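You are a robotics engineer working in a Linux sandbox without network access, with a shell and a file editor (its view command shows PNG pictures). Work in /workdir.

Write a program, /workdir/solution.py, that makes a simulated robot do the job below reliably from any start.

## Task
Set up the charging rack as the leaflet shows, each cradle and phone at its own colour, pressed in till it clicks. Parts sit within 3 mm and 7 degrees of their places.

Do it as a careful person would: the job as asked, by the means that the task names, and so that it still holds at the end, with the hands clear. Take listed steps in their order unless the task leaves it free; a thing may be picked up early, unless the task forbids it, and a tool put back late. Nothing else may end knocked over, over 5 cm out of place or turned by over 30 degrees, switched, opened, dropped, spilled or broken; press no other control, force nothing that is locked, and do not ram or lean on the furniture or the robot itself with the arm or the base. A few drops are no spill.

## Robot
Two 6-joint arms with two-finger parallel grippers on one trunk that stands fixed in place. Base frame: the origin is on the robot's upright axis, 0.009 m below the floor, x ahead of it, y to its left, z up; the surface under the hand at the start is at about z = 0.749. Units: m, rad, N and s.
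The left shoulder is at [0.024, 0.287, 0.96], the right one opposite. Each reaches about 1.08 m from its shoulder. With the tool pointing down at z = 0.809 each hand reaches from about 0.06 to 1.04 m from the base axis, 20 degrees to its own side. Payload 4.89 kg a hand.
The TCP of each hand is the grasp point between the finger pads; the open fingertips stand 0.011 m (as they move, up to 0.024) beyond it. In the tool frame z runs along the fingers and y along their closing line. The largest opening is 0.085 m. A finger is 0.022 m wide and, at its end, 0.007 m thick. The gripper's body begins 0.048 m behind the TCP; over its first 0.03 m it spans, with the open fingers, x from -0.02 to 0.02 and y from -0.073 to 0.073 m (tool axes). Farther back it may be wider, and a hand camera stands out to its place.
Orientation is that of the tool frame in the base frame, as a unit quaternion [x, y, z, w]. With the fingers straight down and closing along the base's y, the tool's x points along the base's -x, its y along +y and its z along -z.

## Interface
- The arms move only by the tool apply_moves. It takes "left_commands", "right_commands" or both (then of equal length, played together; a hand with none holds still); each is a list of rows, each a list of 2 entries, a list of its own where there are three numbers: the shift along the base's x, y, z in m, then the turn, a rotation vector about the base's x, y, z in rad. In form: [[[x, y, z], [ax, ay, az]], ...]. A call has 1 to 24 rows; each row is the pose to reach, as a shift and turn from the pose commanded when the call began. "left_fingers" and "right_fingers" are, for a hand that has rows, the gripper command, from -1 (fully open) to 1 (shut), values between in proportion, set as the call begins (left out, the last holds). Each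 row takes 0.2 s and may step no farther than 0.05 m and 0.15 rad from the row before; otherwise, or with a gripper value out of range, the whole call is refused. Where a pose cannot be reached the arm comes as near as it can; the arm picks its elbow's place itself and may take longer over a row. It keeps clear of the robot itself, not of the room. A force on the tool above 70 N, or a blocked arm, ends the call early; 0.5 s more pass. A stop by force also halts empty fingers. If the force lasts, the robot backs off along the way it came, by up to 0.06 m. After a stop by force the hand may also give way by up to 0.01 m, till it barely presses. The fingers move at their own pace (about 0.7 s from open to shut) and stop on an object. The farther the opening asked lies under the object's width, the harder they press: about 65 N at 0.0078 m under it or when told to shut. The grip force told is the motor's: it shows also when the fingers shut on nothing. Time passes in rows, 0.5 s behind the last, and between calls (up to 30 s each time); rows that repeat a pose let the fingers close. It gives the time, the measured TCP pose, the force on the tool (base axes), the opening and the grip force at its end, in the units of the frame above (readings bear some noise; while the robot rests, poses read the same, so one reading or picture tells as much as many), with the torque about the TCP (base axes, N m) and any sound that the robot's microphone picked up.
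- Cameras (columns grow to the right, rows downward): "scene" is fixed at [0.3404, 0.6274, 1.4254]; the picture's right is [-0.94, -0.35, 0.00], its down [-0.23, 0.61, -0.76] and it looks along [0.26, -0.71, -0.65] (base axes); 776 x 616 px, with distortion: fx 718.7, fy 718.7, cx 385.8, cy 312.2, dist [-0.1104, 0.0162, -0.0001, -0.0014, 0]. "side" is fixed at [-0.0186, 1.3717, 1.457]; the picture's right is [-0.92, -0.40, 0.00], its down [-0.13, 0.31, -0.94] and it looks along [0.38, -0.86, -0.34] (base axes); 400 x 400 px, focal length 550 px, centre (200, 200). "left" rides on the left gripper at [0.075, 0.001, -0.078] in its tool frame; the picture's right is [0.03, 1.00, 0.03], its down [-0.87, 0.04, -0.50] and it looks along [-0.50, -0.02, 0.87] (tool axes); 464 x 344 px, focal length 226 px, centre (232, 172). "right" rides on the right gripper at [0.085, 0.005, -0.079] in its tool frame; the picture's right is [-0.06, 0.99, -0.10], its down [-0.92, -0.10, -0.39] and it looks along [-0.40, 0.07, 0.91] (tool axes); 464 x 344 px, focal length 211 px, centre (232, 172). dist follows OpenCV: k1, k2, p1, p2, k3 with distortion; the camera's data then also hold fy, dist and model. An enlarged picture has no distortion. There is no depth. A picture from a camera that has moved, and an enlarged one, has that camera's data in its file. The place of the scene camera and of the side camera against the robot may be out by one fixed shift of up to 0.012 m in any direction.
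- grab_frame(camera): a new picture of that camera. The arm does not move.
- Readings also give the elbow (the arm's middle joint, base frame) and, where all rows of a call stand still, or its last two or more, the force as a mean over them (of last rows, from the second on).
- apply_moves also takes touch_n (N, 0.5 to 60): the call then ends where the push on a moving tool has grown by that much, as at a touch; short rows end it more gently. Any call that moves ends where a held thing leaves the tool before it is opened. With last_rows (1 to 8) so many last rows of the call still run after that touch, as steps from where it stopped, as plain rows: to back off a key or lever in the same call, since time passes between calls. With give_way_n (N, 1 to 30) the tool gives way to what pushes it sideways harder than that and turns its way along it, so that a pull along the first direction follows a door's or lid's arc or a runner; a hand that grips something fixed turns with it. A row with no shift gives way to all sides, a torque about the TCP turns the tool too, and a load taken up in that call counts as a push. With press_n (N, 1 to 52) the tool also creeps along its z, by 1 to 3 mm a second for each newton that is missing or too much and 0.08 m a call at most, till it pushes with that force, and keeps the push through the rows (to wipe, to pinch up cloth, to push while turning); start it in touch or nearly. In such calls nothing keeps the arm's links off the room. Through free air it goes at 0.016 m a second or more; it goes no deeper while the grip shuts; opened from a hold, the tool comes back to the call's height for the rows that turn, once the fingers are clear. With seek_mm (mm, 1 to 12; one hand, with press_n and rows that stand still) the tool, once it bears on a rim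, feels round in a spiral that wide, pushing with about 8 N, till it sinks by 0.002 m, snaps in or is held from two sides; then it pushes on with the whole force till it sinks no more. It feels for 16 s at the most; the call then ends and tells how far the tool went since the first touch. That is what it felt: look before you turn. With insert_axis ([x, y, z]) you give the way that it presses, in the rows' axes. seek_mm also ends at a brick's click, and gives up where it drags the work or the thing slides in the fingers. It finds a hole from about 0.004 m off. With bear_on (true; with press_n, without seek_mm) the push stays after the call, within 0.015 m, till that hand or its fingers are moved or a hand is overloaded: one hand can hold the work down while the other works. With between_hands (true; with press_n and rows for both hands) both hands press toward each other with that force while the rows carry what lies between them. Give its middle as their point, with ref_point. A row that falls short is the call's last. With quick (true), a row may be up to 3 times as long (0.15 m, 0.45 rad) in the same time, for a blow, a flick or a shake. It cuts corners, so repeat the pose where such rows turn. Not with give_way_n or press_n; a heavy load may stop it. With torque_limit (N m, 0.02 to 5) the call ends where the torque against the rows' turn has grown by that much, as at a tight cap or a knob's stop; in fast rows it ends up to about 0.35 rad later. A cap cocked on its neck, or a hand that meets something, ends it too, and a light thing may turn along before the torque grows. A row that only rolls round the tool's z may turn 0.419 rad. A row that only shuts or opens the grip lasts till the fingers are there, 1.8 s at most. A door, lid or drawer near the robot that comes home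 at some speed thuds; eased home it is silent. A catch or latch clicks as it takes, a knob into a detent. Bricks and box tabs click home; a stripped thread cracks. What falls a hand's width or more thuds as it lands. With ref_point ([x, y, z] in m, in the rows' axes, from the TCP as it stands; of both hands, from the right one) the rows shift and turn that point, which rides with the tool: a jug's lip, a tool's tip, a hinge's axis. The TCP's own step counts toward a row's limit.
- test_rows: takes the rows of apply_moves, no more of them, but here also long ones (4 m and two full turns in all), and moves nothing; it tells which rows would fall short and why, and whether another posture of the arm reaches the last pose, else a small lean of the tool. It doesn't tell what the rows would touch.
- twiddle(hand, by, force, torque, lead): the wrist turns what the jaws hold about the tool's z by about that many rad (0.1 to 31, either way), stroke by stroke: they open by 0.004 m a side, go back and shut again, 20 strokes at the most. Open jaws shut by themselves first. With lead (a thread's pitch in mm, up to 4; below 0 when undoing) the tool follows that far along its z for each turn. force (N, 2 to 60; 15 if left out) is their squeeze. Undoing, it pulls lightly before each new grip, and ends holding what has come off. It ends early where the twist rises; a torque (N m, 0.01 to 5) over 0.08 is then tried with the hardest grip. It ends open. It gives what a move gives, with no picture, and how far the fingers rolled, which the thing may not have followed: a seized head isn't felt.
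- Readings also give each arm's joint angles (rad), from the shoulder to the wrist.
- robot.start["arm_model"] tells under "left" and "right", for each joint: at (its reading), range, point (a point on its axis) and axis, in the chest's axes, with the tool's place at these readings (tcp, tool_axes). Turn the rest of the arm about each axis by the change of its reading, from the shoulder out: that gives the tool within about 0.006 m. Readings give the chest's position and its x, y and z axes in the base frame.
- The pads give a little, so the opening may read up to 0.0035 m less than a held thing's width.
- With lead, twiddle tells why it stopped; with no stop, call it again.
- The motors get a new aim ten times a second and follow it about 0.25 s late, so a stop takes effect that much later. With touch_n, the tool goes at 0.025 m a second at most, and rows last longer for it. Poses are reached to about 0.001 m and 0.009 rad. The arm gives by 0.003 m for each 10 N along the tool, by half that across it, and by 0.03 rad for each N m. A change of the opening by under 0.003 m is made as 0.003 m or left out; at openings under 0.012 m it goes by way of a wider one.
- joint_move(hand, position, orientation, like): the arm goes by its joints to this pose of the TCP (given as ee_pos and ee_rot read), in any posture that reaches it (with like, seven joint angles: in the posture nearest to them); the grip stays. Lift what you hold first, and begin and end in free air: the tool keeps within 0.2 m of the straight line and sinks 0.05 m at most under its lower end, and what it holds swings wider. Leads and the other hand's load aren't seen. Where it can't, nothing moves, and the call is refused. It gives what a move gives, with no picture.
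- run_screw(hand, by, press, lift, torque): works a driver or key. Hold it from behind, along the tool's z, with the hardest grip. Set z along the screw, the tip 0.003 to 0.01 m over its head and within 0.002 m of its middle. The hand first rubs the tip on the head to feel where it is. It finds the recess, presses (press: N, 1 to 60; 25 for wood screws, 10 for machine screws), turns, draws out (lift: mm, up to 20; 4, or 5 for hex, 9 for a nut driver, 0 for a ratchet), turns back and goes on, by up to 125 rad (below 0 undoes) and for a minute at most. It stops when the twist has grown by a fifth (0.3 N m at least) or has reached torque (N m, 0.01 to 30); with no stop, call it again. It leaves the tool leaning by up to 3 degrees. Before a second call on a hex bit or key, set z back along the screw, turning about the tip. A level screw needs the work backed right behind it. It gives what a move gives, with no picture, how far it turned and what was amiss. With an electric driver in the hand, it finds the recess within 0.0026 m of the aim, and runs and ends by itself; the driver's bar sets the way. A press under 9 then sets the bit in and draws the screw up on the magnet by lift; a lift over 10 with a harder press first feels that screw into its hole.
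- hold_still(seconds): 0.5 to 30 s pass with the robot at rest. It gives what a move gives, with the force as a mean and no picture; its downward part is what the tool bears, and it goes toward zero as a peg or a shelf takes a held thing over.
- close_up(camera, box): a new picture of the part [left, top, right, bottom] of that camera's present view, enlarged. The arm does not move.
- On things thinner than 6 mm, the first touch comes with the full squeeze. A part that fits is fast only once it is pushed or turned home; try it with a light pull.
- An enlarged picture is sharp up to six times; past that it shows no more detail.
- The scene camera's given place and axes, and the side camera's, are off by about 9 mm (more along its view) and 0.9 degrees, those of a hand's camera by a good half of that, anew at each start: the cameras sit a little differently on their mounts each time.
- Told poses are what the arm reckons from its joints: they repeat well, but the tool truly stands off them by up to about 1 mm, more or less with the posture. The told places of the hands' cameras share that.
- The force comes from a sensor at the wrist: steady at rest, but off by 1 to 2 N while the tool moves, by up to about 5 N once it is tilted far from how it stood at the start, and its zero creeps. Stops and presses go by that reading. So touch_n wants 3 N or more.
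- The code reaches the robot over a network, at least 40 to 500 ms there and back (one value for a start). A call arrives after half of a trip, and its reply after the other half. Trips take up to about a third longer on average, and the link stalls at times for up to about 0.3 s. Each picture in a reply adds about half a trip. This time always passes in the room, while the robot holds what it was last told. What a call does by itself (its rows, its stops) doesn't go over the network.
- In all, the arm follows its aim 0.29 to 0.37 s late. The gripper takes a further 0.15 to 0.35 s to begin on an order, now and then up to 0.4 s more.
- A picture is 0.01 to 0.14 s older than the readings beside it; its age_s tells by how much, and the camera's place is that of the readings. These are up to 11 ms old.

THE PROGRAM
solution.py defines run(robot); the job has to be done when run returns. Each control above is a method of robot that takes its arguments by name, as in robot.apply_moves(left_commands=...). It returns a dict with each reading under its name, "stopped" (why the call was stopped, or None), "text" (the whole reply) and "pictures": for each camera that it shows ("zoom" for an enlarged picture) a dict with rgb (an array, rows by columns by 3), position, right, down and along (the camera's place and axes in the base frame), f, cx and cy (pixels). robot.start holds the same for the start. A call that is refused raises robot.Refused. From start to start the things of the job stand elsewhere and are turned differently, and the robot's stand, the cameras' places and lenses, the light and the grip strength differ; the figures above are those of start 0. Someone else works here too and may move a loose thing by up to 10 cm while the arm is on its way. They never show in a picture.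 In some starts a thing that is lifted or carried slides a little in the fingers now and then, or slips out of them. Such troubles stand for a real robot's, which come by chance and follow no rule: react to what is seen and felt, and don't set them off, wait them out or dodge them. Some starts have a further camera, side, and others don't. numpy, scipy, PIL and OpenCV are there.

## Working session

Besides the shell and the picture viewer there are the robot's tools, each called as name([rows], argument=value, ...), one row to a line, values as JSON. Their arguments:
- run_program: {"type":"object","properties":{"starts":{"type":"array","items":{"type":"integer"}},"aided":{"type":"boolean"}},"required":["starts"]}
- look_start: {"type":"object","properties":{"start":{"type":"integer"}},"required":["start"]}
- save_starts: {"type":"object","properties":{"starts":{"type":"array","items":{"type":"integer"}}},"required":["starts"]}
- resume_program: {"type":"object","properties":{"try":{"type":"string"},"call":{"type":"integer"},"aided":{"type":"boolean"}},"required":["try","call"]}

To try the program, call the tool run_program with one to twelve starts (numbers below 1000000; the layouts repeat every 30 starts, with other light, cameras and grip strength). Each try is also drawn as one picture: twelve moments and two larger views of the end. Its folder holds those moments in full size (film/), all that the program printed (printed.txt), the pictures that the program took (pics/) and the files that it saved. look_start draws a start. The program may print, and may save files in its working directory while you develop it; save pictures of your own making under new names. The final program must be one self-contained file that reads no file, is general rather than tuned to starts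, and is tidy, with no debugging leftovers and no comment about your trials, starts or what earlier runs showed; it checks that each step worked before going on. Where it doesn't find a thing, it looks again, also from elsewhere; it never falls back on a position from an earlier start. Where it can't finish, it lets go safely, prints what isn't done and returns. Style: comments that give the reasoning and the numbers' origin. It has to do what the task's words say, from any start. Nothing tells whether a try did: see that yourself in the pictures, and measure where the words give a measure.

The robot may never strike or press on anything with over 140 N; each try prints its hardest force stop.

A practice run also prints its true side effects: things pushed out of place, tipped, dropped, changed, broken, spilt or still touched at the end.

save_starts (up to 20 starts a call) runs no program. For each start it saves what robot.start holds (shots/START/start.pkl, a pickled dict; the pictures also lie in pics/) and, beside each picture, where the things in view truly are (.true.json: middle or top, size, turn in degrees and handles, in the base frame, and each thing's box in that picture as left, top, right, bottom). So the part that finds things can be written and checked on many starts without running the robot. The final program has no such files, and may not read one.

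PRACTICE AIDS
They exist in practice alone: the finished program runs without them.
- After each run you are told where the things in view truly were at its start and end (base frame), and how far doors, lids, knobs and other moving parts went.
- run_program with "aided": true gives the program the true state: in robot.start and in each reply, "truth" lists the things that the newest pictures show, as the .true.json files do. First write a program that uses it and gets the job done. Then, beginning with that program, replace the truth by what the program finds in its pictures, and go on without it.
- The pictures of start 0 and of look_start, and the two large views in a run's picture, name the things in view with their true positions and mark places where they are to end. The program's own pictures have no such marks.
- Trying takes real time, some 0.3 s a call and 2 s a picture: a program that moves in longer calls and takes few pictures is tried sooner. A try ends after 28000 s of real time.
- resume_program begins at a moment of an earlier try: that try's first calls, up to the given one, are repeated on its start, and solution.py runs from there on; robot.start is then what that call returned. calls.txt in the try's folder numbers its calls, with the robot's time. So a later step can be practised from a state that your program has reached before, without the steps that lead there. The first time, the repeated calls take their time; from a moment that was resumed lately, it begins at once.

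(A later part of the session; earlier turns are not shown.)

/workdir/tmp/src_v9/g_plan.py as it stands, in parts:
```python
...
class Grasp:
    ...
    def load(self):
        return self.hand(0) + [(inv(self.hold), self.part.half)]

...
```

run_program(starts=[301,312])

```text
start 301: the program ran to its end; ended at 980 s after 530 calls; force stops 0; side effects: none; picture: runs/030_start301/film.png
truly, at the start (base frame, m): grey divider middle [0.536, 0.172, 0.767], turned 136.0 degrees; grey divider middle [0.594, 0.176, 0.767], turned 166.0 degrees; grey divider middle [0.637, 0.165, 0.767], turned 166.0 degrees; grey divider middle [0.692, 0.169, 0.767], turned 139.0 degrees; grey divider middle [0.722, 0.144, 0.767], turned 166.0 degrees; grey divider middle [0.738, 0.132, 0.767], turned 167.0 degrees; red cradle middle [0.48, -0.16, 0.75], turned -112.0 degrees; red phone middle [0.549, -0.269, 0.802], turned -58.0 degrees; orange cradle middle [0.49, -0.093, 0.75], turned 84.0 degrees; orange phone middle [0.652, -0.295, 0.802], turned -70.0 degrees; yellow cradle middle [0.532, 0.078, 0.75], turned -128.0 degrees; yellow phone middle [0.6, -0.282, 0.802], turned 166.0 degrees; green cradle middle [0.552, 0.015, 0.75], turned -109.0 degrees; green phone middle [0.504, -0.254, 0.802], turned 101.0 degrees; pink cradle middle [0.53, -0.027, 0.75], turned 80.0 degrees; pink phone middle [0.446, -0.243, 0.802], turned 166.0 degrees
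truly, at the end (base frame, m): grey divider middle [0.647, -0.184, 0.779], turned 76.0 degrees; grey divider middle [0.681, -0.05, 0.779], turned 76.0 degrees; grey divider middle [0.692, -0.005, 0.779], turned 76.0 degrees; grey divider middle [0.658, -0.139, 0.779], turned 76.0 degrees; grey divider middle [0.703, 0.04, 0.779], turned 76.0 degrees; grey divider middle [0.669, -0.094, 0.779], turned -104.0 degrees; red cradle middle [0.698, 0.018, 0.761], turned -104.0 degrees; red phone middle [0.698, 0.018, 0.825], turned -104.0 degrees; orange cradle middle [0.686, -0.027, 0.761], turned 76.0 degrees; orange phone middle [0.686, -0.027, 0.825], turned -104.0 degrees; yellow cradle middle [0.675, -0.072, 0.761], turned -104.0 degrees; yellow phone middle [0.675, -0.072, 0.825], turned -104.0 degrees; green cradle middle [0.664, -0.117, 0.761], turned -104.0 degrees; green phone middle [0.664, -0.117, 0.825], turned -104.0 degrees; pink cradle middle [0.652, -0.161, 0.761], turned 76.0 degrees; pink phone middle [0.652, -0.161, 0.825], turned -104.0 degrees

start 312: the program ran to its end; ended at 1289 s after 588 calls; force stops 0; side effects: none; picture: runs/030_start312/film.png
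truly, at the start (base frame, m): grey divider middle [0.728, 0.267, 0.781], turned 29.0 degrees; grey divider middle [0.786, 0.239, 0.781], turned 179.0 degrees; grey divider middle [0.814, 0.251, 0.781], turned 16.0 degrees; grey divider middle [0.85, 0.271, 0.781], turned 33.0 degrees; grey divider middle [0.899, 0.248, 0.781], turned 178.0 degrees; grey divider middle [0.951, 0.221, 0.781], turned -175.0 degrees; red cradle middle [0.76, 0.03, 0.764], turned 102.0 degrees; red phone middle [0.698, -0.168, 0.815], turned 62.0 degrees; orange cradle middle [0.718, -0.082, 0.764], turned -73.0 degrees; orange phone middle [0.912, -0.19, 0.815], turned 131.0 degrees; yellow cradle middle [0.751, -0.03, 0.764], turned 82.0 degrees; yellow phone middle [0.746, -0.163, 0.815], turned 172.0 degrees; green cradle middle [0.728, 0.136, 0.764], turned 81.0 degrees; green phone middle [0.869, -0.18, 0.815], turned 178.0 degrees; pink cradle middle [0.748, 0.069, 0.764], turned 96.0 degrees; pink phone middle [0.818, -0.178, 0.815], turned 125.0 degrees
truly, at the end (base frame, m): grey divider middle [0.893, -0.079, 0.792], turned 88.0 degrees; grey divider middle [0.897, 0.011, 0.792], turned 88.0 degrees; grey divider middle [0.899, 0.055, 0.792], turned 88.0 degrees; grey divider middle [0.895, -0.034, 0.792], turned 88.0 degrees; grey divider middle [0.901, 0.145, 0.792], turned -92.0 degrees; grey divider middle [0.9, 0.1, 0.792], turned -92.0 degrees; red cradle middle [0.901, 0.123, 0.776], turned 88.0 degrees; red phone middle [0.901, 0.123, 0.837], turned -92.0 degrees; orange cradle middle [0.899, 0.078, 0.776], turned -92.0 degrees; orange phone middle [0.899, 0.078, 0.837], turned -92.0 degrees; yellow cradle middle [0.897, 0.033, 0.776], turned 88.0 degrees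; yellow phone middle [0.897, 0.033, 0.837], turned -92.0 degrees; green cradle middle [0.896, -0.011, 0.776], turned 88.0 degrees; green phone middle [0.896, -0.011, 0.837], turned -92.0 degrees; pink cradle middle [0.894, -0.056, 0.776], turned -92.0 degrees; pink phone middle [0.894, -0.056, 0.837], turned -92.0 degrees
```

View /workdir/runs/030_start312/film.png

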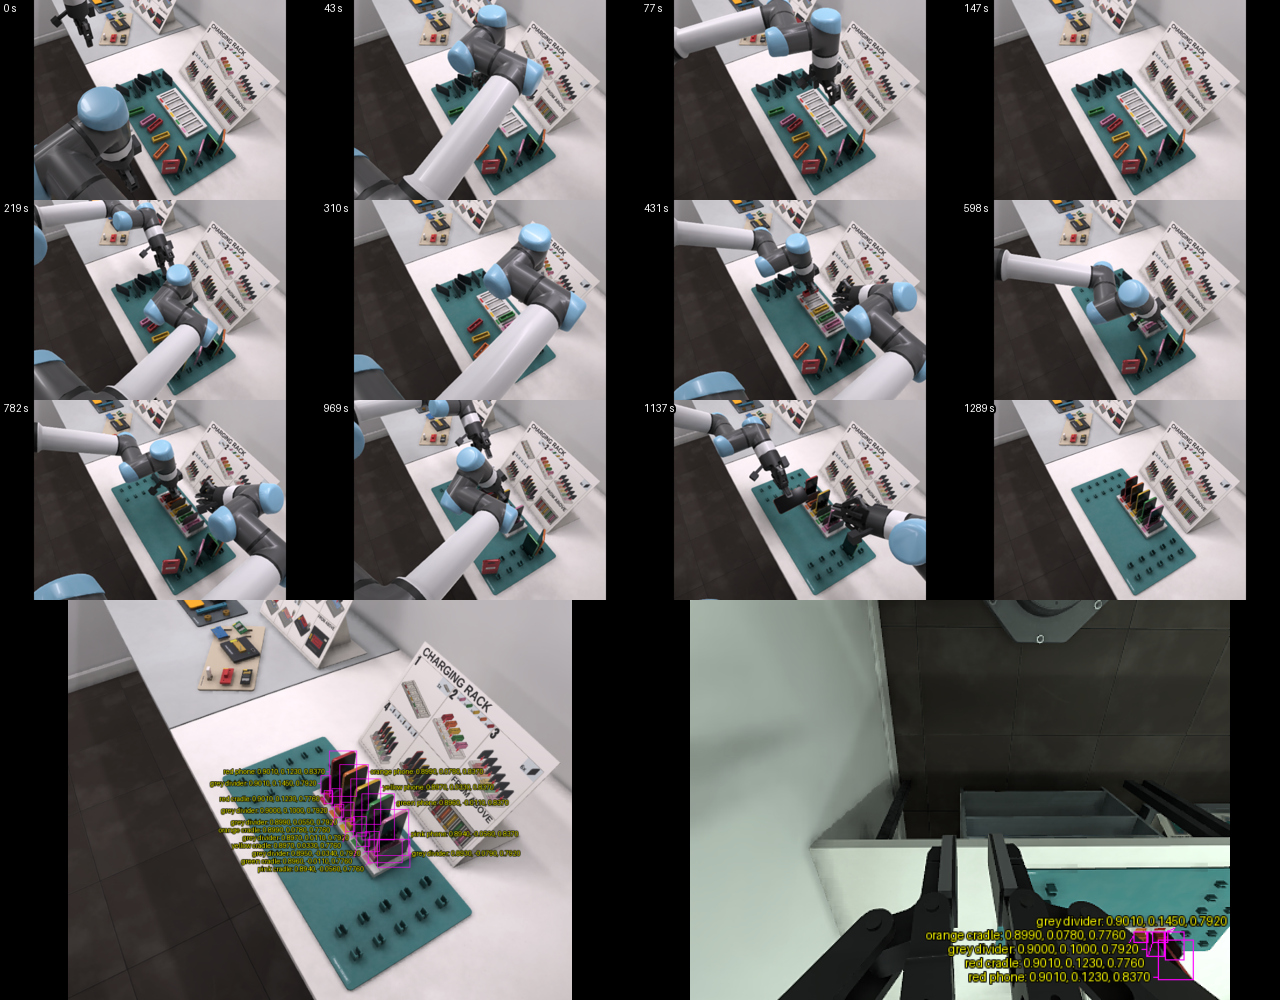

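```bash
cd /workdir && cat runs/030_start*/printed.txt; ls runs/030_start312; ls runs/030_start312/pics | wc -l; tail -3 runs/030_start312/calls.txt; ls tmp | grep -i leaf
```

```text
calls.txt
film
film.png
pics
printed.txt
solution.py
232
586 1279.4 s apply_moves
587 1279.6 s close_up
588 1288.4 s apply_moves
```

```bash
cd /workdir && python3 - <<'E'
import pickle,glob
for d in sorted(glob.glob('runs/026_*')+glob.glob('runs/018_*')):
    L=pickle.load(open(d+'/log.pkl','rb')); C=L['calls']
    for i,(n,kw,r) in enumerate(C):
        if 'pop' in str(r.get('heard','')):
            print(d[5:],[(round(r['t'],1),r.get('heard'),[k for k in kw if 'fingers' in k]) for n,kw,r in C[i-3:i+12] if r.get('heard')])
E
```

```text
026_start168 [(890.7, 'snap', []), (892.0, 'pop', []), (893.7, 'snap', ['right_fingers']), (914.2, 'thud', ['right_fingers'])]
```

run_program(starts=[20,21,22,23,24,25,26,27,28,29])

```text
start 20: the program ran to its end; ended at 964 s after 533 calls; force stops 1, the hardest at 70 N; side effects: none; picture: runs/031_start20/film.png
truly, at the start (base frame, m): grey divider middle [0.574, 0.245, 0.774], turned 39.0 degrees; grey divider middle [0.607, 0.261, 0.774], turned -170.0 degrees; grey divider middle [0.653, 0.263, 0.774], turned 132.0 degrees; grey divider middle [0.692, 0.276, 0.774], turned -35.0 degrees; grey divider middle [0.731, 0.268, 0.774], turned 173.0 degrees; grey divider middle [0.773, 0.272, 0.774], turned -14.0 degrees; red cradle middle [0.645, -0.074, 0.757], turned 85.0 degrees; red phone middle [0.637, -0.182, 0.808], turned -62.0 degrees; orange cradle middle [0.649, 0.09, 0.757], turned -73.0 degrees; orange phone middle [0.844, -0.137, 0.808], turned 81.0 degrees; yellow cradle middle [0.669, 0.042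, 0.757], turned 115.0 degrees; yellow phone middle [0.691, -0.162, 0.808], turned -170.0 degrees; green cradle middle [0.646, -0.013, 0.757], turned -84.0 degrees; green phone middle [0.793, -0.145, 0.808], turned 49.0 degrees; pink cradle middle [0.597, 0.152, 0.757], turned -69.0 degrees; pink phone middle [0.716, -0.168, 0.808], turned -166.0 degrees
truly, at the end (base frame, m): grey divider middle [0.796, -0.04, 0.785], turned 100.0 degrees; grey divider middle [0.759, 0.182, 0.785], turned -81.0 degrees; grey divider middle [0.774, 0.093, 0.785], turned 100.0 degrees; grey divider middle [0.766, 0.138, 0.785], turned -80.0 degrees; grey divider middle [0.781, 0.049, 0.785], turned 100.0 degrees; grey divider middle [0.789, 0.004, 0.785], turned -80.0 degrees; red cradle middle [0.762, 0.16, 0.768], turned 100.0 degrees; red phone middle [0.762, 0.16, 0.83], turned -80.0 degrees; orange cradle middle [0.77, 0.116, 0.768], turned -81.0 degrees; orange phone middle [0.77, 0.116, 0.83], turned -80.0 degrees; yellow cradle middle [0.777, 0.071, 0.768], turned 100.0 degrees; yellow phone middle [0.777, 0.071, 0.83], turned -80.0 degrees; green cradle middle [0.785, 0.027, 0.768], turned -80.0 degrees; green phone middle [0.785, 0.027, 0.83], turned -80.0 degrees; pink cradle middle [0.792, -0.018, 0.768], turned -80.0 degrees; pink phone middle [0.792, -0.018, 0.83], turned -80.0 degrees

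start 21: the program ran to its end; ended at 1136 s after 468 calls; force stops 0; side effects: none; picture: runs/031_start21/film.png
truly, at the start (base frame, m): grey divider middle [0.641, 0.231, 0.764], turned 172.0 degrees; grey divider middle [0.686, 0.224, 0.764], turned -12.0 degrees; grey divider middle [0.738, 0.215, 0.764], turned 138.0 degrees; grey divider middle [0.793, 0.226, 0.764], turned 174.0 degrees; grey divider middle [0.835, 0.222, 0.764], turned 174.0 degrees; grey divider middle [0.876, 0.211, 0.764], turned 136.0 degrees; red cradle middle [0.684, 0.087, 0.747], turned -86.0 degrees; red phone middle [0.684, -0.186, 0.797], turned 57.0 degrees; orange cradle middle [0.65, 0.031, 0.747], turned -112.0 degrees; orange phone middle [0.826, -0.215, 0.797], turned 96.0 degrees; yellow cradle middle [0.646, -0.09, 0.747], turned -61.0 degrees; yellow phone middle [0.63, -0.185, 0.797], turned 174.0 degrees; green cradle middle [0.682, -0.031, 0.747], turned -77.0 degrees; green phone middle [0.731, -0.195, 0.797], turned -6.0 degrees; pink cradle middle [0.692, 0.141, 0.747], turned 87.0 degrees; pink phone middle [0.782, -0.2, 0.797], turned -5.0 degrees
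truly, at the end (base frame, m): grey divider middle [0.824, 0.032, 0.775], turned 84.0 degrees; grey divider middle [0.82, -0.012, 0.775], turned -95.0 degrees; grey divider middle [0.815, -0.055, 0.775], turned 85.0 degrees; grey divider middle [0.832, 0.121, 0.775], turned 85.0 degrees; grey divider middle [0.828, 0.077, 0.775], turned 84.0 degrees; grey divider middle [0.811, -0.1, 0.775], turned 85.0 degrees; red cradle middle [0.83, 0.099, 0.758], turned -95.0 degrees; red phone middle [0.83, 0.099, 0.819], turned -95.0 degrees; orange cradle middle [0.826, 0.055, 0.758], turned -95.0 degrees; orange phone middle [0.826, 0.055, 0.819], turned -95.0 degrees; yellow cradle middle [0.821, 0.011, 0.758], turned -96.0 degrees; yellow phone middle [0.821, 0.011, 0.819], turned -96.0 degrees; green cradle middle [0.817, -0.034, 0.758], turned -96.0 degrees; green phone middle [0.817, -0.034, 0.819], turned -95.0 degrees; pink cradle middle [0.813, -0.078, 0.758], turned -96.0 degrees; pink phone middle [0.813, -0.078, 0.819], turned -96.0 degrees

start 22: the program ran to its end; ended at 1138 s after 538 calls; force stops 0; side effects: none; picture: runs/031_start22/film.png
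truly, at the start (base frame, m): grey divider middle [0.478, 0.226, 0.782], turned -177.0 degrees; grey divider middle [0.537, 0.217, 0.782], turned 170.0 degrees; grey divider middle [0.569, 0.198, 0.782], turned -31.0 degrees; grey divider middle [0.634, 0.188, 0.782], turned 171.0 degrees; grey divider middle [0.664, 0.194, 0.782], turned 170.0 degrees; grey divider middle [0.711, 0.16, 0.782], turned -176.0 degrees; red cradle middle [0.482, 0.124, 0.765], turned -69.0 degrees; red phone middle [0.575, -0.228, 0.816], turned -10.0 degrees; orange cradle middle [0.478, 0.061, 0.765], turned -100.0 degrees; orange phone middle [0.479, -0.206, 0.816], turned -111.0 degrees; yellow cradle middle [0.496, 0.017, 0.765], turned 82.0 degrees; yellow phone middle [0.423, -0.2, 0.816], turned 170.0 degrees; green cradle middle [0.452, -0.105, 0.765], turned 98.0 degrees; green phone middle [0.625, -0.224, 0.816], turned -101.0 degrees; pink cradle middle [0.479, -0.037, 0.765], turned 98.0 degrees; pink phone middle [0.524, -0.219, 0.816], turned 170.0 degrees
truly, at the end (base frame, m): grey divider middle [0.629, -0.041, 0.793], turned -100.0 degrees; grey divider middle [0.645, 0.048, 0.793], turned 80.0 degrees; grey divider middle [0.613, -0.13, 0.793], turned -100.0 degrees; grey divider middle [0.637, 0.003, 0.793], turned 80.0 degrees; grey divider middle [0.653, 0.092, 0.793], turned 79.0 degrees; grey divider middle [0.621, -0.085, 0.793], turned -100.0 degrees; red cradle middle [0.649, 0.069, 0.776], turned -100.0 degrees; red phone middle [0.649, 0.069, 0.838], turned -100.0 degrees; orange cradle middle [0.641, 0.025, 0.776], turned -100.0 degrees; orange phone middle [0.641, 0.025, 0.838], turned -100.0 degrees; yellow cradle middle [0.633, -0.019, 0.776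], turned 80.0 degrees; yellow phone middle [0.633, -0.019, 0.838], turned -100.0 degrees; green cradle middle [0.625, -0.063, 0.776], turned 80.0 degrees; green phone middle [0.625, -0.063, 0.838], turned -101.0 degrees; pink cradle middle [0.616, -0.107, 0.776], turned 80.0 degrees; pink phone middle [0.616, -0.107, 0.838], turned -101.0 degrees
Trouble with the cradle for bay 2 from the right: it has been moved

start 23: the program ran to its end; ended at 1226 s after 620 calls; force stops 0; side effects: none; picture: runs/031_start23/film.png
truly, at the start (base frame, m): grey divider middle [0.46, 0.224, 0.78], turned -126.0 degrees; grey divider middle [0.519, 0.207, 0.78], turned 42.0 degrees; grey divider middle [0.557, 0.234, 0.78], turned 60.0 degrees; grey divider middle [0.607, 0.228, 0.78], turned -170.0 degrees; grey divider middle [0.648, 0.215, 0.78], turned -19.0 degrees; grey divider middle [0.689, 0.241, 0.78], turned 149.0 degrees; red cradle middle [0.552, -0.146, 0.762], turned -95.0 degrees; red phone middle [0.557, -0.249, 0.815], turned -120.0 degrees; orange cradle middle [0.611, -0.024, 0.762], turned 4.0 degrees; orange phone middle [0.601, -0.227, 0.815], turned 101.0 degrees; yellow cradle middle [0.509, 0.114, 0.762], turned 103.0 degrees; yellow phone middle [0.781, -0.201, 0.815], turned -55.0 degrees; green cradle middle [0.532, 0.023, 0.762], turned 96.0 degrees; green phone middle [0.66, -0.225, 0.815], turned 10.0 degrees; pink cradle middle [0.548, -0.082, 0.762], turned 92.0 degrees; pink phone middle [0.714, -0.216, 0.815], turned -32.0 degrees
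truly, at the end (base frame, m): grey divider middle [0.709, -0.057, 0.792], turned -80.0 degrees; grey divider middle [0.701, -0.011, 0.792], turned 99.0 degrees; grey divider middle [0.717, -0.104, 0.792], turned 100.0 degrees; grey divider middle [0.677, 0.13, 0.792], turned -80.0 degrees; grey divider middle [0.685, 0.083, 0.792], turned -81.0 degrees; grey divider middle [0.693, 0.036, 0.792], turned 100.0 degrees; red cradle middle [0.681, 0.107, 0.774], turned -80.0 degrees; red phone middle [0.681, 0.107, 0.839], turned -80.0 degrees; orange cradle middle [0.689, 0.06, 0.774], turned -80.0 degrees; orange phone middle [0.689, 0.06, 0.839], turned -81.0 degrees; yellow cradle middle [0.697, 0.013, 0.774], turned 100.0 degrees; yellow phone middle [0.697, 0.013, 0.839], turned -80.0 degrees; green cradle middle [0.704, -0.034, 0.774], turned 100.0 degrees; green phone middle [0.704, -0.034, 0.839], turned -80.0 degrees; pink cradle middle [0.712, -0.081, 0.774], turned 100.0 degrees; pink phone middle [0.712, -0.081, 0.839], turned -80.0 degrees
Trouble with the divider: stopped in row 14 (left hand): the held thing left the tool; the commanded pose is now the measured one
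Trouble with the phone for bay 5 from the right: stopped in row 6 (right hand): the held thing left the tool; the commanded pose is now the measured one

start 24: the program ran to its end; ended at 1068 s after 471 calls; force stops 0; side effects: none; picture: runs/031_start24/film.png
truly, at the start (base frame, m): grey divider middle [0.46, 0.217, 0.772], turned -157.0 degrees; grey divider middle [0.508, 0.201, 0.772], turned 173.0 degrees; grey divider middle [0.533, 0.225, 0.772], turned 166.0 degrees; grey divider middle [0.575, 0.216, 0.772], turned 167.0 degrees; grey divider middle [0.621, 0.198, 0.772], turned -146.0 degrees; grey divider middle [0.684, 0.177, 0.772], turned 32.0 degrees; red cradle middle [0.388, -0.098, 0.754], turned -109.0 degrees; red phone middle [0.516, -0.255, 0.807], turned -106.0 degrees; orange cradle middle [0.398, -0.045, 0.754], turned 70.0 degrees; orange phone middle [0.417, -0.218, 0.807], turned 71.0 degrees; yellow cradle middle [0.432, 0.004, 0.754], turned 77.0 degrees; yellow phone middle [0.568, -0.255, 0.807], turned -13.0 degrees; green cradle middle [0.43, 0.045, 0.754], turned 71.0 degrees; green phone middle [0.348, -0.186, 0.807], turned -174.0 degrees; pink cradle middle [0.435, 0.1, 0.754], turned -88.0 degrees; pink phone middle [0.464, -0.232, 0.807], turned -13.0 degrees
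truly, at the end (base frame, m): grey divider middle [0.579, -0.053, 0.783], turned -103.0 degrees; grey divider middle [0.61, 0.084, 0.783], turned -103.0 degrees; grey divider middle [0.6, 0.038, 0.783], turned 77.0 degrees; grey divider middle [0.589, -0.008, 0.783], turned 77.0 degrees; grey divider middle [0.559, -0.144, 0.783], turned -103.0 degrees; grey divider middle [0.569, -0.098, 0.783], turned 77.0 degrees; red cradle middle [0.605, 0.061, 0.766], turned -103.0 degrees; red phone middle [0.605, 0.061, 0.83], turned -103.0 degrees; orange cradle middle [0.594, 0.016, 0.766], turned 77.0 degrees; orange phone middle [0.594, 0.016, 0.83], turned -103.0 degrees; yellow cradle middle [0.584, -0.03, 0.766], turned 77.0 degrees; yellow phone middle [0.584, -0.03, 0.83], turned -103.0 degrees; green cradle middle [0.574, -0.075, 0.766], turned 78.0 degrees; green phone middle [0.574, -0.075, 0.83], turned -102.0 degrees; pink cradle middle [0.564, -0.121, 0.766], turned -103.0 degrees; pink phone middle [0.564, -0.121, 0.83], turned -102.0 degrees

start 25: the program ran to its end; ended at 1210 s after 641 calls; force stops 0; side effects: none; picture: runs/031_start25/film.png
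truly, at the start (base frame, m): grey divider middle [0.404, 0.186, 0.769], turned -125.0 degrees; grey divider middle [0.457, 0.189, 0.769], turned -169.0 degrees; grey divider middle [0.486, 0.207, 0.769], turned -140.0 degrees; grey divider middle [0.541, 0.211, 0.769], turned -164.0 degrees; grey divider middle [0.568, 0.227, 0.769], turned -166.0 degrees; grey divider middle [0.601, 0.246, 0.769], turned 38.0 degrees; red cradle middle [0.452, 0.107, 0.753], turned 109.0 degrees; red phone middle [0.562, -0.212, 0.802], turned 63.0 degrees; orange cradle middle [0.47, -0.03, 0.753], turned 126.0 degrees; orange phone middle [0.66, -0.187, 0.802], turned -80.0 degrees; yellow cradle middle [0.484, 0.038, 0.753], turned 126.0 degrees; yellow phone middle [0.503, -0.248, 0.802], turned -171.0 degrees; green cradle middle [0.518, -0.116, 0.753], turned 110.0 degrees; green phone middle [0.71, -0.175, 0.802], turned -166.0 degrees; pink cradle middle [0.509, -0.066, 0.753], turned -53.0 degrees; pink phone middle [0.611, -0.2, 0.802], turned -166.0 degrees
truly, at the end (base frame, m): grey divider middle [0.655, -0.084, 0.78], turned -76.0 degrees; grey divider middle [0.611, 0.088, 0.78], turned -76.0 degrees; grey divider middle [0.644, -0.041, 0.78], turned -76.0 degrees; grey divider middle [0.622, 0.045, 0.78], turned -76.0 degrees; grey divider middle [0.6, 0.131, 0.78], turned -76.0 degrees; grey divider middle [0.633, 0.002, 0.78], turned 104.0 degrees; red cradle middle [0.605, 0.11, 0.764], turned 104.0 degrees; red phone middle [0.605, 0.11, 0.825], turned -75.0 degrees; orange cradle middle [0.616, 0.067, 0.764], turned 104.0 degrees; orange phone middle [0.616, 0.067, 0.825], turned -75.0 degrees; yellow cradle middle [0.627, 0.024, 0.764], turned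 104.0 degrees; yellow phone middle [0.627, 0.024, 0.825], turned -76.0 degrees; green cradle middle [0.638, -0.019, 0.764], turned 104.0 degrees; green phone middle [0.638, -0.019, 0.825], turned -75.0 degrees; pink cradle middle [0.649, -0.062, 0.764], turned -76.0 degrees; pink phone middle [0.649, -0.062, 0.825], turned -76.0 degrees
Trouble with the divider: stopped in row 5 (left hand): the held thing left the tool; the commanded pose is now the measured one
Trouble with the divider: stopped in row 6 (left hand): the held thing left the tool; the commanded pose is now the measured one

start 26: the program ran to its end; ended at 913 s after 447 calls; force stops 0; side effects: none; picture: runs/031_start26/film.png
truly, at the start (base frame, m): grey divider middle [0.503, 0.211, 0.78], turned -51.0 degrees; grey divider middle [0.547, 0.192, 0.78], turned 170.0 degrees; grey divider middle [0.589, 0.185, 0.78], turned -143.0 degrees; grey divider middle [0.631, 0.178, 0.78], turned 170.0 degrees; grey divider middle [0.668, 0.183, 0.78], turned -166.0 degrees; grey divider middle [0.7, 0.165, 0.78], turned 173.0 degrees; red cradle middle [0.467, -0.055, 0.764], turned 91.0 degrees; red phone middle [0.536, -0.238, 0.814], turned 78.0 degrees; orange cradle middle [0.516, 0.04, 0.764], turned -102.0 degrees; orange phone middle [0.423, -0.222, 0.814], turned 93.0 degrees; yellow cradle middle [0.517, 0.117, 0.764], turned -115.0 degrees; yellow phone middle [0.486, -0.229, 0.814], turned -10.0 degrees; green cradle middle [0.536, -0.02, 0.764], turned 80.0 degrees; green phone middle [0.637, -0.256, 0.814], turned 112.0 degrees; pink cradle middle [0.48, -0.112, 0.764], turned 71.0 degrees; pink phone middle [0.586, -0.247, 0.814], turned 170.0 degrees
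truly, at the end (base frame, m): grey divider middle [0.646, -0.019, 0.791], turned -100.0 degrees; grey divider middle [0.653, 0.025, 0.791], turned -100.0 degrees; grey divider middle [0.623, -0.15, 0.791], turned -100.0 degrees; grey divider middle [0.661, 0.069, 0.791], turned -100.0 degrees; grey divider middle [0.63, -0.106, 0.791], turned -100.0 degrees; grey divider middle [0.638, -0.063, 0.791], turned -100.0 degrees; red cradle middle [0.657, 0.047, 0.775], turned 80.0 degrees; red phone middle [0.657, 0.047, 0.836], turned -100.0 degrees; orange cradle middle [0.649, 0.003, 0.775], turned -100.0 degrees; orange phone middle [0.649, 0.003, 0.836], turned -100.0 degrees; yellow cradle middle [0.642, -0.04, 0.775], turned -100.0 degrees; yellow phone middle [0.642, -0.04, 0.836], turned -100.0 degrees; green cradle middle [0.634, -0.084, 0.775], turned 80.0 degrees; green phone middle [0.634, -0.084, 0.836], turned -100.0 degrees; pink cradle middle [0.626, -0.128, 0.775], turned 80.0 degrees; pink phone middle [0.626, -0.128, 0.836], turned -100.0 degrees

start 27: the program ran to its end; ended at 1167 s after 608 calls; force stops 0; side effects: none; picture: runs/031_start27/film.png
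truly, at the start (base frame, m): grey divider middle [0.693, 0.307, 0.77], turned 29.0 degrees; grey divider middle [0.731, 0.28, 0.77], turned 164.0 degrees; grey divider middle [0.799, 0.283, 0.77], turned -156.0 degrees; grey divider middle [0.843, 0.281, 0.77], turned 178.0 degrees; grey divider middle [0.888, 0.279, 0.77], turned 40.0 degrees; grey divider middle [0.945, 0.272, 0.77], turned 48.0 degrees; red cradle middle [0.718, 0.01, 0.753], turned 83.0 degrees; red phone middle [0.686, -0.171, 0.805], turned 104.0 degrees; orange cradle middle [0.739, 0.19, 0.753], turned -176.0 degrees; orange phone middle [0.855, -0.166, 0.805], turned -2.0 degrees; yellow cradle middle [0.708, 0.06, 0.753], turned 105.0 degrees; yellow phone middle [0.802, -0.164, 0.805], turned -129.0 degrees; green cradle middle [0.715, 0.114, 0.753], turned 84.0 degrees; green phone middle [0.749, -0.162, 0.805], turned -2.0 degrees; pink cradle middle [0.698, -0.051, 0.753], turned 113.0 degrees; pink phone middle [0.909, -0.168, 0.805], turned -60.0 degrees
truly, at the end (base frame, m): grey divider middle [0.884, 0.033, 0.782], turned 87.0 degrees; grey divider middle [0.888, 0.125, 0.782], turned 88.0 degrees; grey divider middle [0.886, 0.079, 0.782], turned -92.0 degrees; grey divider middle [0.89, 0.172, 0.782], turned 87.0 degrees; grey divider middle [0.882, -0.014, 0.782], turned 88.0 degrees; grey divider middle [0.88, -0.06, 0.782], turned 87.0 degrees; red cradle middle [0.889, 0.149, 0.765], turned 88.0 degrees; red phone middle [0.889, 0.149, 0.829], turned -93.0 degrees; orange cradle middle [0.887, 0.102, 0.765], turned 88.0 degrees; orange phone middle [0.887, 0.102, 0.829], turned -92.0 degrees; yellow cradle middle [0.885, 0.056, 0.765], turned 87.0 degrees; yellow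 phone middle [0.885, 0.056, 0.829], turned -93.0 degrees; green cradle middle [0.883, 0.009, 0.765], turned 87.0 degrees; green phone middle [0.883, 0.009, 0.829], turned -93.0 degrees; pink cradle middle [0.881, -0.037, 0.765], turned 88.0 degrees; pink phone middle [0.881, -0.037, 0.829], turned -93.0 degrees
Trouble with the cradle for bay 3 from the right: it has been moved

start 28: the program ran to its end; ended at 1161 s after 586 calls; force stops 0; side effects: none; picture: runs/031_start28/film.png
truly, at the start (base frame, m): grey divider middle [0.565, 0.181, 0.776], turned -167.0 degrees; grey divider middle [0.622, 0.209, 0.776], turned -166.0 degrees; grey divider middle [0.66, 0.193, 0.776], turned -12.0 degrees; grey divider middle [0.706, 0.23, 0.776], turned -166.0 degrees; grey divider middle [0.748, 0.24, 0.776], turned -26.0 degrees; grey divider middle [0.786, 0.237, 0.776], turned -3.0 degrees; red cradle middle [0.666, -0.019, 0.759], turned -88.0 degrees; red phone middle [0.902, -0.161, 0.81], turned 110.0 degrees; orange cradle middle [0.644, 0.092, 0.759], turned -89.0 degrees; orange phone middle [0.788, -0.194, 0.81], turned -115.0 degrees; yellow cradle middle [0.637, 0.038, 0.759], turned -67.0 degrees; yellow phone middle [0.838, -0.181, 0.81], turned -166.0 degrees; green cradle middle [0.697, -0.117, 0.759], turned -80.0 degrees; green phone middle [0.688, -0.218, 0.81], turned -166.0 degrees; pink cradle middle [0.685, -0.055, 0.759], turned -85.0 degrees; pink phone middle [0.738, -0.206, 0.81], turned -117.0 degrees
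truly, at the end (base frame, m): grey divider middle [0.833, -0.076, 0.787], turned -76.0 degrees; grey divider middle [0.79, 0.099, 0.787], turned -76.0 degrees; grey divider middle [0.812, 0.012, 0.787], turned -76.0 degrees; grey divider middle [0.779, 0.142, 0.787], turned -76.0 degrees; grey divider middle [0.823, -0.032, 0.787], turned -76.0 degrees; grey divider middle [0.801, 0.055, 0.787], turned 104.0 degrees; red cradle middle [0.784, 0.12, 0.771], turned -76.0 degrees; red phone middle [0.784, 0.12, 0.833], turned -76.0 degrees; orange cradle middle [0.795, 0.077, 0.771], turned -76.0 degrees; orange phone middle [0.795, 0.077, 0.833], turned -76.0 degrees; yellow cradle middle [0.806, 0.033, 0.771], turned -76.0 degrees; yellow phone middle [0.806, 0.033, 0.833], turned -76.0 degrees; green cradle middle [0.817, -0.011, 0.771], turned -76.0 degrees; green phone middle [0.817, -0.011, 0.833], turned -76.0 degrees; pink cradle middle [0.828, -0.054, 0.771], turned 104.0 degrees; pink phone middle [0.828, -0.054, 0.833], turned -76.0 degrees

start 29: the program ran to its end; ended at 964 s after 507 calls; force stops 0; side effects: none; picture: runs/031_start29/film.png
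truly, at the start (base frame, m): grey divider middle [0.493, 0.191, 0.783], turned 160.0 degrees; grey divider middle [0.536, 0.21, 0.783], turned -166.0 degrees; grey divider middle [0.578, 0.221, 0.783], turned -129.0 degrees; grey divider middle [0.619, 0.231, 0.783], turned -166.0 degrees; grey divider middle [0.661, 0.242, 0.783], turned 45.0 degrees; grey divider middle [0.705, 0.259, 0.783], turned 56.0 degrees; red cradle middle [0.527, 0.12, 0.766], turned 125.0 degrees; red phone middle [0.654, -0.202, 0.816], turned 87.0 degrees; orange cradle middle [0.556, -0.001, 0.766], turned -63.0 degrees; orange phone middle [0.759, -0.184, 0.816], turned 72.0 degrees; yellow cradle middle [0.607, -0.105, 0.766], turned 85.0 degrees; yellow phone middle [0.604, -0.214, 0.816], turned -166.0 degrees; green cradle middle [0.54, 0.061, 0.766], turned 110.0 degrees; green phone middle [0.803, -0.164, 0.816], turned 64.0 degrees; pink cradle middle [0.603, -0.057, 0.766], turned 73.0 degrees; pink phone middle [0.704, -0.189, 0.816], turned -166.0 degrees
truly, at the end (base frame, m): grey divider middle [0.714, 0.058, 0.794], turned 104.0 degrees; grey divider middle [0.704, 0.101, 0.794], turned -76.0 degrees; grey divider middle [0.736, -0.029, 0.794], turned -76.0 degrees; grey divider middle [0.692, 0.145, 0.794], turned -76.0 degrees; grey divider middle [0.725, 0.015, 0.794], turned 104.0 degrees; grey divider middle [0.747, -0.073, 0.794], turned 104.0 degrees; red cradle middle [0.698, 0.123, 0.777], turned 104.0 degrees; red phone middle [0.698, 0.123, 0.839], turned -76.0 degrees; orange cradle middle [0.709, 0.079, 0.777], turned -76.0 degrees; orange phone middle [0.709, 0.079, 0.839], turned -76.0 degrees; yellow cradle middle [0.72, 0.036, 0.777], turned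 104.0 degrees; yellow phone middle [0.72, 0.036, 0.839], turned -76.0 degrees; green cradle middle [0.73, -0.007, 0.777], turned 104.0 degrees; green phone middle [0.73, -0.007, 0.839], turned -76.0 degrees; pink cradle middle [0.741, -0.051, 0.777], turned 104.0 degrees; pink phone middle [0.741, -0.051, 0.839], turned -76.0 degrees
```

```bash
cd /workdir && cat > t49.py <<'E'
import numpy as np,cv2,glob
# true end middles (mm): six dividers, then the five cradles from pink to red (each phone's x, y equals its cradle's)
D={20:"796 -40 759 182 774 93 766 138 781 49 789 4|792 -18 785 27 777 71 770 116 762 160",
21:"824 32 820 -12 815 -55 832 121 828 77 811 -100|813 -78 817 -34 821 11 826 55 830 99",
22:"629 -41 645 48 613 -130 637 3 653 92 621 -85|616 -107 625 -63 633 -19 641 25 649 69",
23:"709 -57 701 -11 717 -104 677 130 685 83 693 36|712 -81 704 -34 697 13 689 60 681 107",
24:"579 -53 610 84 600 38 589 -8 559 -144 569 -98|564 -121 574 -75 584 -30 594 16 605 61",
25:"655 -84 611 88 644 -41 622 45 600 131 633 2|649 -62 638 -19 627 24 616 67 605 110",
26:"646 -19 653 25 623 -150 661 69 630 -106 638 -63|626 -128 634 -84 642 -40 649 3 657 47",
27:"884 33 888 125 886 79 890 172 882 -14 880 -60|881 -37 883 9 885 56 887 102 889 149",
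28:"833 -76 790 99 812 12 779 142 823 -32 801 55|828 -54 817 -11 806 33 795 77 784 120",
29:"714 58 704 101 736 -29 692 145 725 15 747 -73|741 -51 730 -7 720 36 709 79 698 123"}
for s,t in D.items():
    d,c=[np.array(x.split(),float).reshape(-1,2) for x in t.split('|')]; d=d[d[:,1].argsort()]
    k=np.r_[np.arange(6),np.arange(5)+.5]; A=np.c_[k,k*0+1]; P=np.vstack([d,c]); f=np.linalg.lstsq(A,P,rcond=None)[0]
    print(s,'pitch %.1f row %.1f deg, worst %.1f mm'%(np.hypot(*f[0]),np.degrees(np.arctan2(f[0,1],f[0,0]))-180,np.linalg.norm(A@f-P,axis=1).max()))
ims=[]
for s in D:
    im=cv2.imread(sorted(glob.glob(f'runs/031_start{s}/film/*.png'))[-1]); im=cv2.resize(im,(500,397),interpolation=cv2.INTER_AREA); cv2.putText(im,str(s),(5,25),0,0.8,(0,0,255),2); ims.append(im)
ims+=[ims[0]*0]*2
cv2.imwrite('tmp/ends.png',np.vstack([np.hstack(ims[i:i+4]) for i in (0,4,8)]))
E
python3 t49.py; grep -v "apply_moves$\|close_up$" runs/031_start20/calls.txt | head; ls runs/031_start20/pics | head -8; cat runs/031_start*/printed.txt | grep -c "Not done"
```

```text
20 pitch 45.1 row -80.5 deg, worst 0.6 mm
21 pitch 44.4 row -95.5 deg, worst 0.8 mm
22 pitch 45.0 row -100.3 deg, worst 0.9 mm
23 pitch 47.5 row -80.4 deg, worst 0.7 mm
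24 pitch 46.6 row -102.7 deg, worst 0.8 mm
25 pitch 44.4 row -75.7 deg, worst 0.4 mm
26 pitch 44.4 row -99.9 deg, worst 0.6 mm
27 pitch 46.5 row -92.5 deg, worst 0.4 mm
28 pitch 44.9 row -76.0 deg, worst 0.7 mm
29 pitch 44.8 row -76.0 deg, worst 0.7 mm
000_left.json
000_left.png
000_right.json
000_right.png
000_scene.json
000_scene.png
000_side.json
000_side.png
0
```

View /workdir/tmp/ends.png

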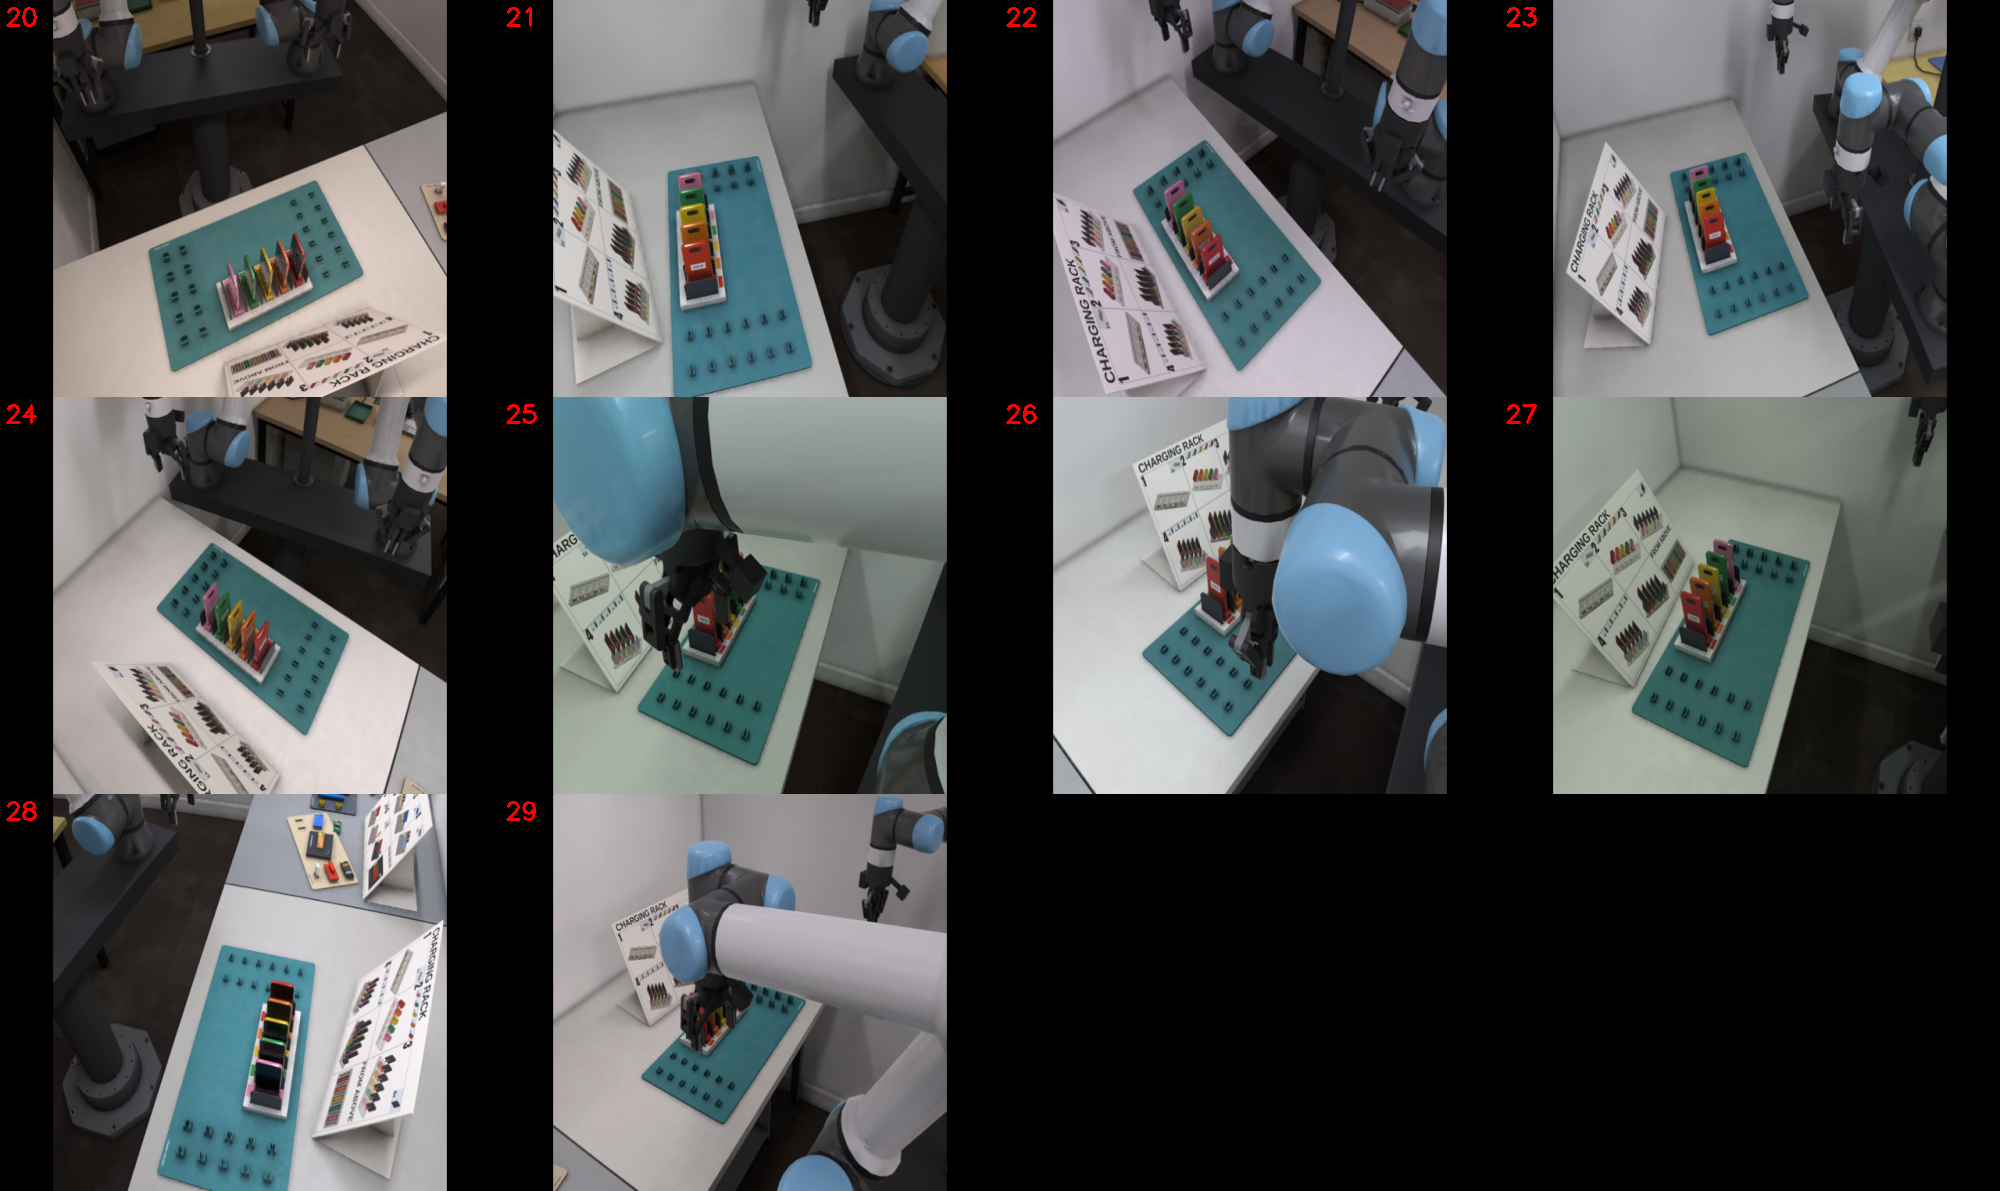

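```bash
cd /workdir && cp solution.py tmp/final_v9.py && python3 - <<'E'
import numpy as np
L=[l.split() for l in open('runs/031_start20/calls.txt')]
t=np.array([float(l[1]) for l in L]); d=np.diff(np.r_[0,t])
i=0
while i<len(L):
    j=i
    while j<len(L) and L[j][3]=='apply_moves' and d[j]<2.6: j+=1
    if j-i>=5: print(i+1,t[i],np.round(d[i:j],1))
    i=j+1
E
```

```text
99 186.4 [1.2 0.8 2.5 1.  1.1 1.3 1.6 1.1 1.6 0.9 2.3 1.  1.1 1.1 1.  1.1 1.1 1.1
 0.6 1.1 1.3 0.9 2.4 1.1 1.1 1.  1.1 1.1 1.  1.1 1.  1.1 1.1 1.  1.3 1. ]
146 254.8 [1.2 0.9 2.4 1.1 1.1 1.2 1.8 1.1 1.7 0.8]
157 270.6 [1.1 1.  1.1 1.1 1.  1.2 1.  1.3 1.1]
177 305.5 [1.2 0.9 2.  1.1 1.  1.3 1.7 1.1 1.6 0.9 2.5 1.1 1.1 1.  1.1 1.1 1.1 1.
 1.1 1.1 1.  1.3 1.1]
211 358.3 [1.3 0.9 2.3 1.2 1.1 1.3 1.6 1.1 1.6 0.9 2.5 1.  1.1 1.1 1.  1.1 1.1 1.
 1.1 1.1 1.1 1.  1.1 1.3 1. ]
247 413.2 [1.1 0.9 2.3 1.1 1.1 1.3 1.3 1.7 1.  1.7 0.9 2.2 1.1 1.  1.1 1.  1.1 1.1
 1.  1.1 1.2 1.1]
282 476.1 [1.2 0.8 2.1 1.1 1.  1.1 1.3 1.9 1.3]
306 521.1 [1.1 1.  1.3 2.1 1.3]
324 558.0 [1.1 0.9 2.1 1.  1.1 1.3 2.1 1.3]
343 594.6 [1.2 0.8 2.1 1.1 1.1 1.2 2.1 1.3]
362 631.1 [1.2 0.8 2.4 1.1 1.1 1.2 1.7 1.3]
383 673.2 [1.2 0.9 2.1 1.  1.1 1.3 2.  1.3]
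419 740.4 [1.3 0.9 2.4 1.1 1.1 1.  1.3 2.1 1.5]
443 786.0 [1.  1.1 1.1 1.  1.3 1.7 1.4]
462 825.4 [1.3 0.9 2.5 1.  1.1 1.1 1.2 2.1 1.5]
485 875.5 [1.3 0.9 2.5 1.1 1.1 1.  1.1 1.3 2.1 1.4]
508 921.0 [1.3 0.8 2.5 1.1 1.1 1.  1.3 2.1 1.5]
```

```bash
cd /workdir && cat > solution.py <<'E'
def run(robot):
    s = robot.start
    print({k: s.get(k) for k in ('t', 'stopped', 'heard', 'right_force', 'right_ee_pos', 'right_width')})
E
```

```text
(no output)
```

resume_program(try="031_start20", call=116)

```text
start 20: the program ran to its end; ended at 208 s after 0 calls; force stops 0; side effects: dk cradle pink is still touched; picture: runs/032_start20/film.png
truly, at the start (base frame, m): grey divider middle [0.574, 0.245, 0.774], turned 39.0 degrees; grey divider middle [0.607, 0.261, 0.774], turned -170.0 degrees; grey divider middle [0.653, 0.263, 0.774], turned 132.0 degrees; grey divider middle [0.692, 0.276, 0.774], turned -35.0 degrees; grey divider middle [0.731, 0.268, 0.774], turned 173.0 degrees; grey divider middle [0.773, 0.272, 0.774], turned -14.0 degrees; red cradle middle [0.645, -0.074, 0.757], turned 85.0 degrees; red phone middle [0.637, -0.182, 0.808], turned -62.0 degrees; orange cradle middle [0.649, 0.09, 0.757], turned -73.0 degrees; orange phone middle [0.844, -0.137, 0.808], turned 81.0 degrees; yellow cradle middle [0.669, 0.042, 0.757], turned 115.0 degrees; yellow phone middle [0.691, -0.162, 0.808], turned -170.0 degrees; green cradle middle [0.646, -0.013, 0.757], turned -84.0 degrees; green phone middle [0.793, -0.145, 0.808], turned 49.0 degrees; pink cradle middle [0.597, 0.152, 0.757], turned -69.0 degrees; pink phone middle [0.716, -0.168, 0.808], turned -166.0 degrees
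truly, at the end (base frame, m): grey divider middle [0.574, 0.245, 0.774], turned 39.0 degrees; grey divider middle [0.607, 0.261, 0.774], turned -170.0 degrees; grey divider middle [0.653, 0.263, 0.774], turned 132.0 degrees; grey divider middle [0.692, 0.276, 0.774], turned -35.0 degrees; grey divider middle [0.731, 0.268, 0.774], turned 173.0 degrees; grey divider middle [0.773, 0.272, 0.774], turned -14.0 degrees; red cradle middle [0.645, -0.074, 0.757], turned 85.0 degrees; red phone middle [0.637, -0.182, 0.808], turned -62.0 degrees; orange cradle middle [0.649, 0.09, 0.757], turned -73.0 degrees; orange phone middle [0.844, -0.137, 0.808], turned 81.0 degrees; yellow cradle middle [0.669, 0.042, 0.757], turned 115.0 degrees; yellow phone middle [0.692, -0.162, 0.808], turned -170.0 degrees; green cradle middle [0.646, -0.013, 0.757], turned -84.0 degrees; green phone middle [0.793, -0.145, 0.808], turned 49.0 degrees; pink cradle middle [0.792, -0.018, 0.769], turned -80.0 degrees; pink phone middle [0.716, -0.168, 0.808], turned -166.0 degrees
{'t': 208.1, 'stopped': None, 'heard': None, 'right_force': [-3.5, -2.4, 28.6], 'right_ee_pos': [0.7916, -0.0174, 0.8046], 'right_width': 0.0123}
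```

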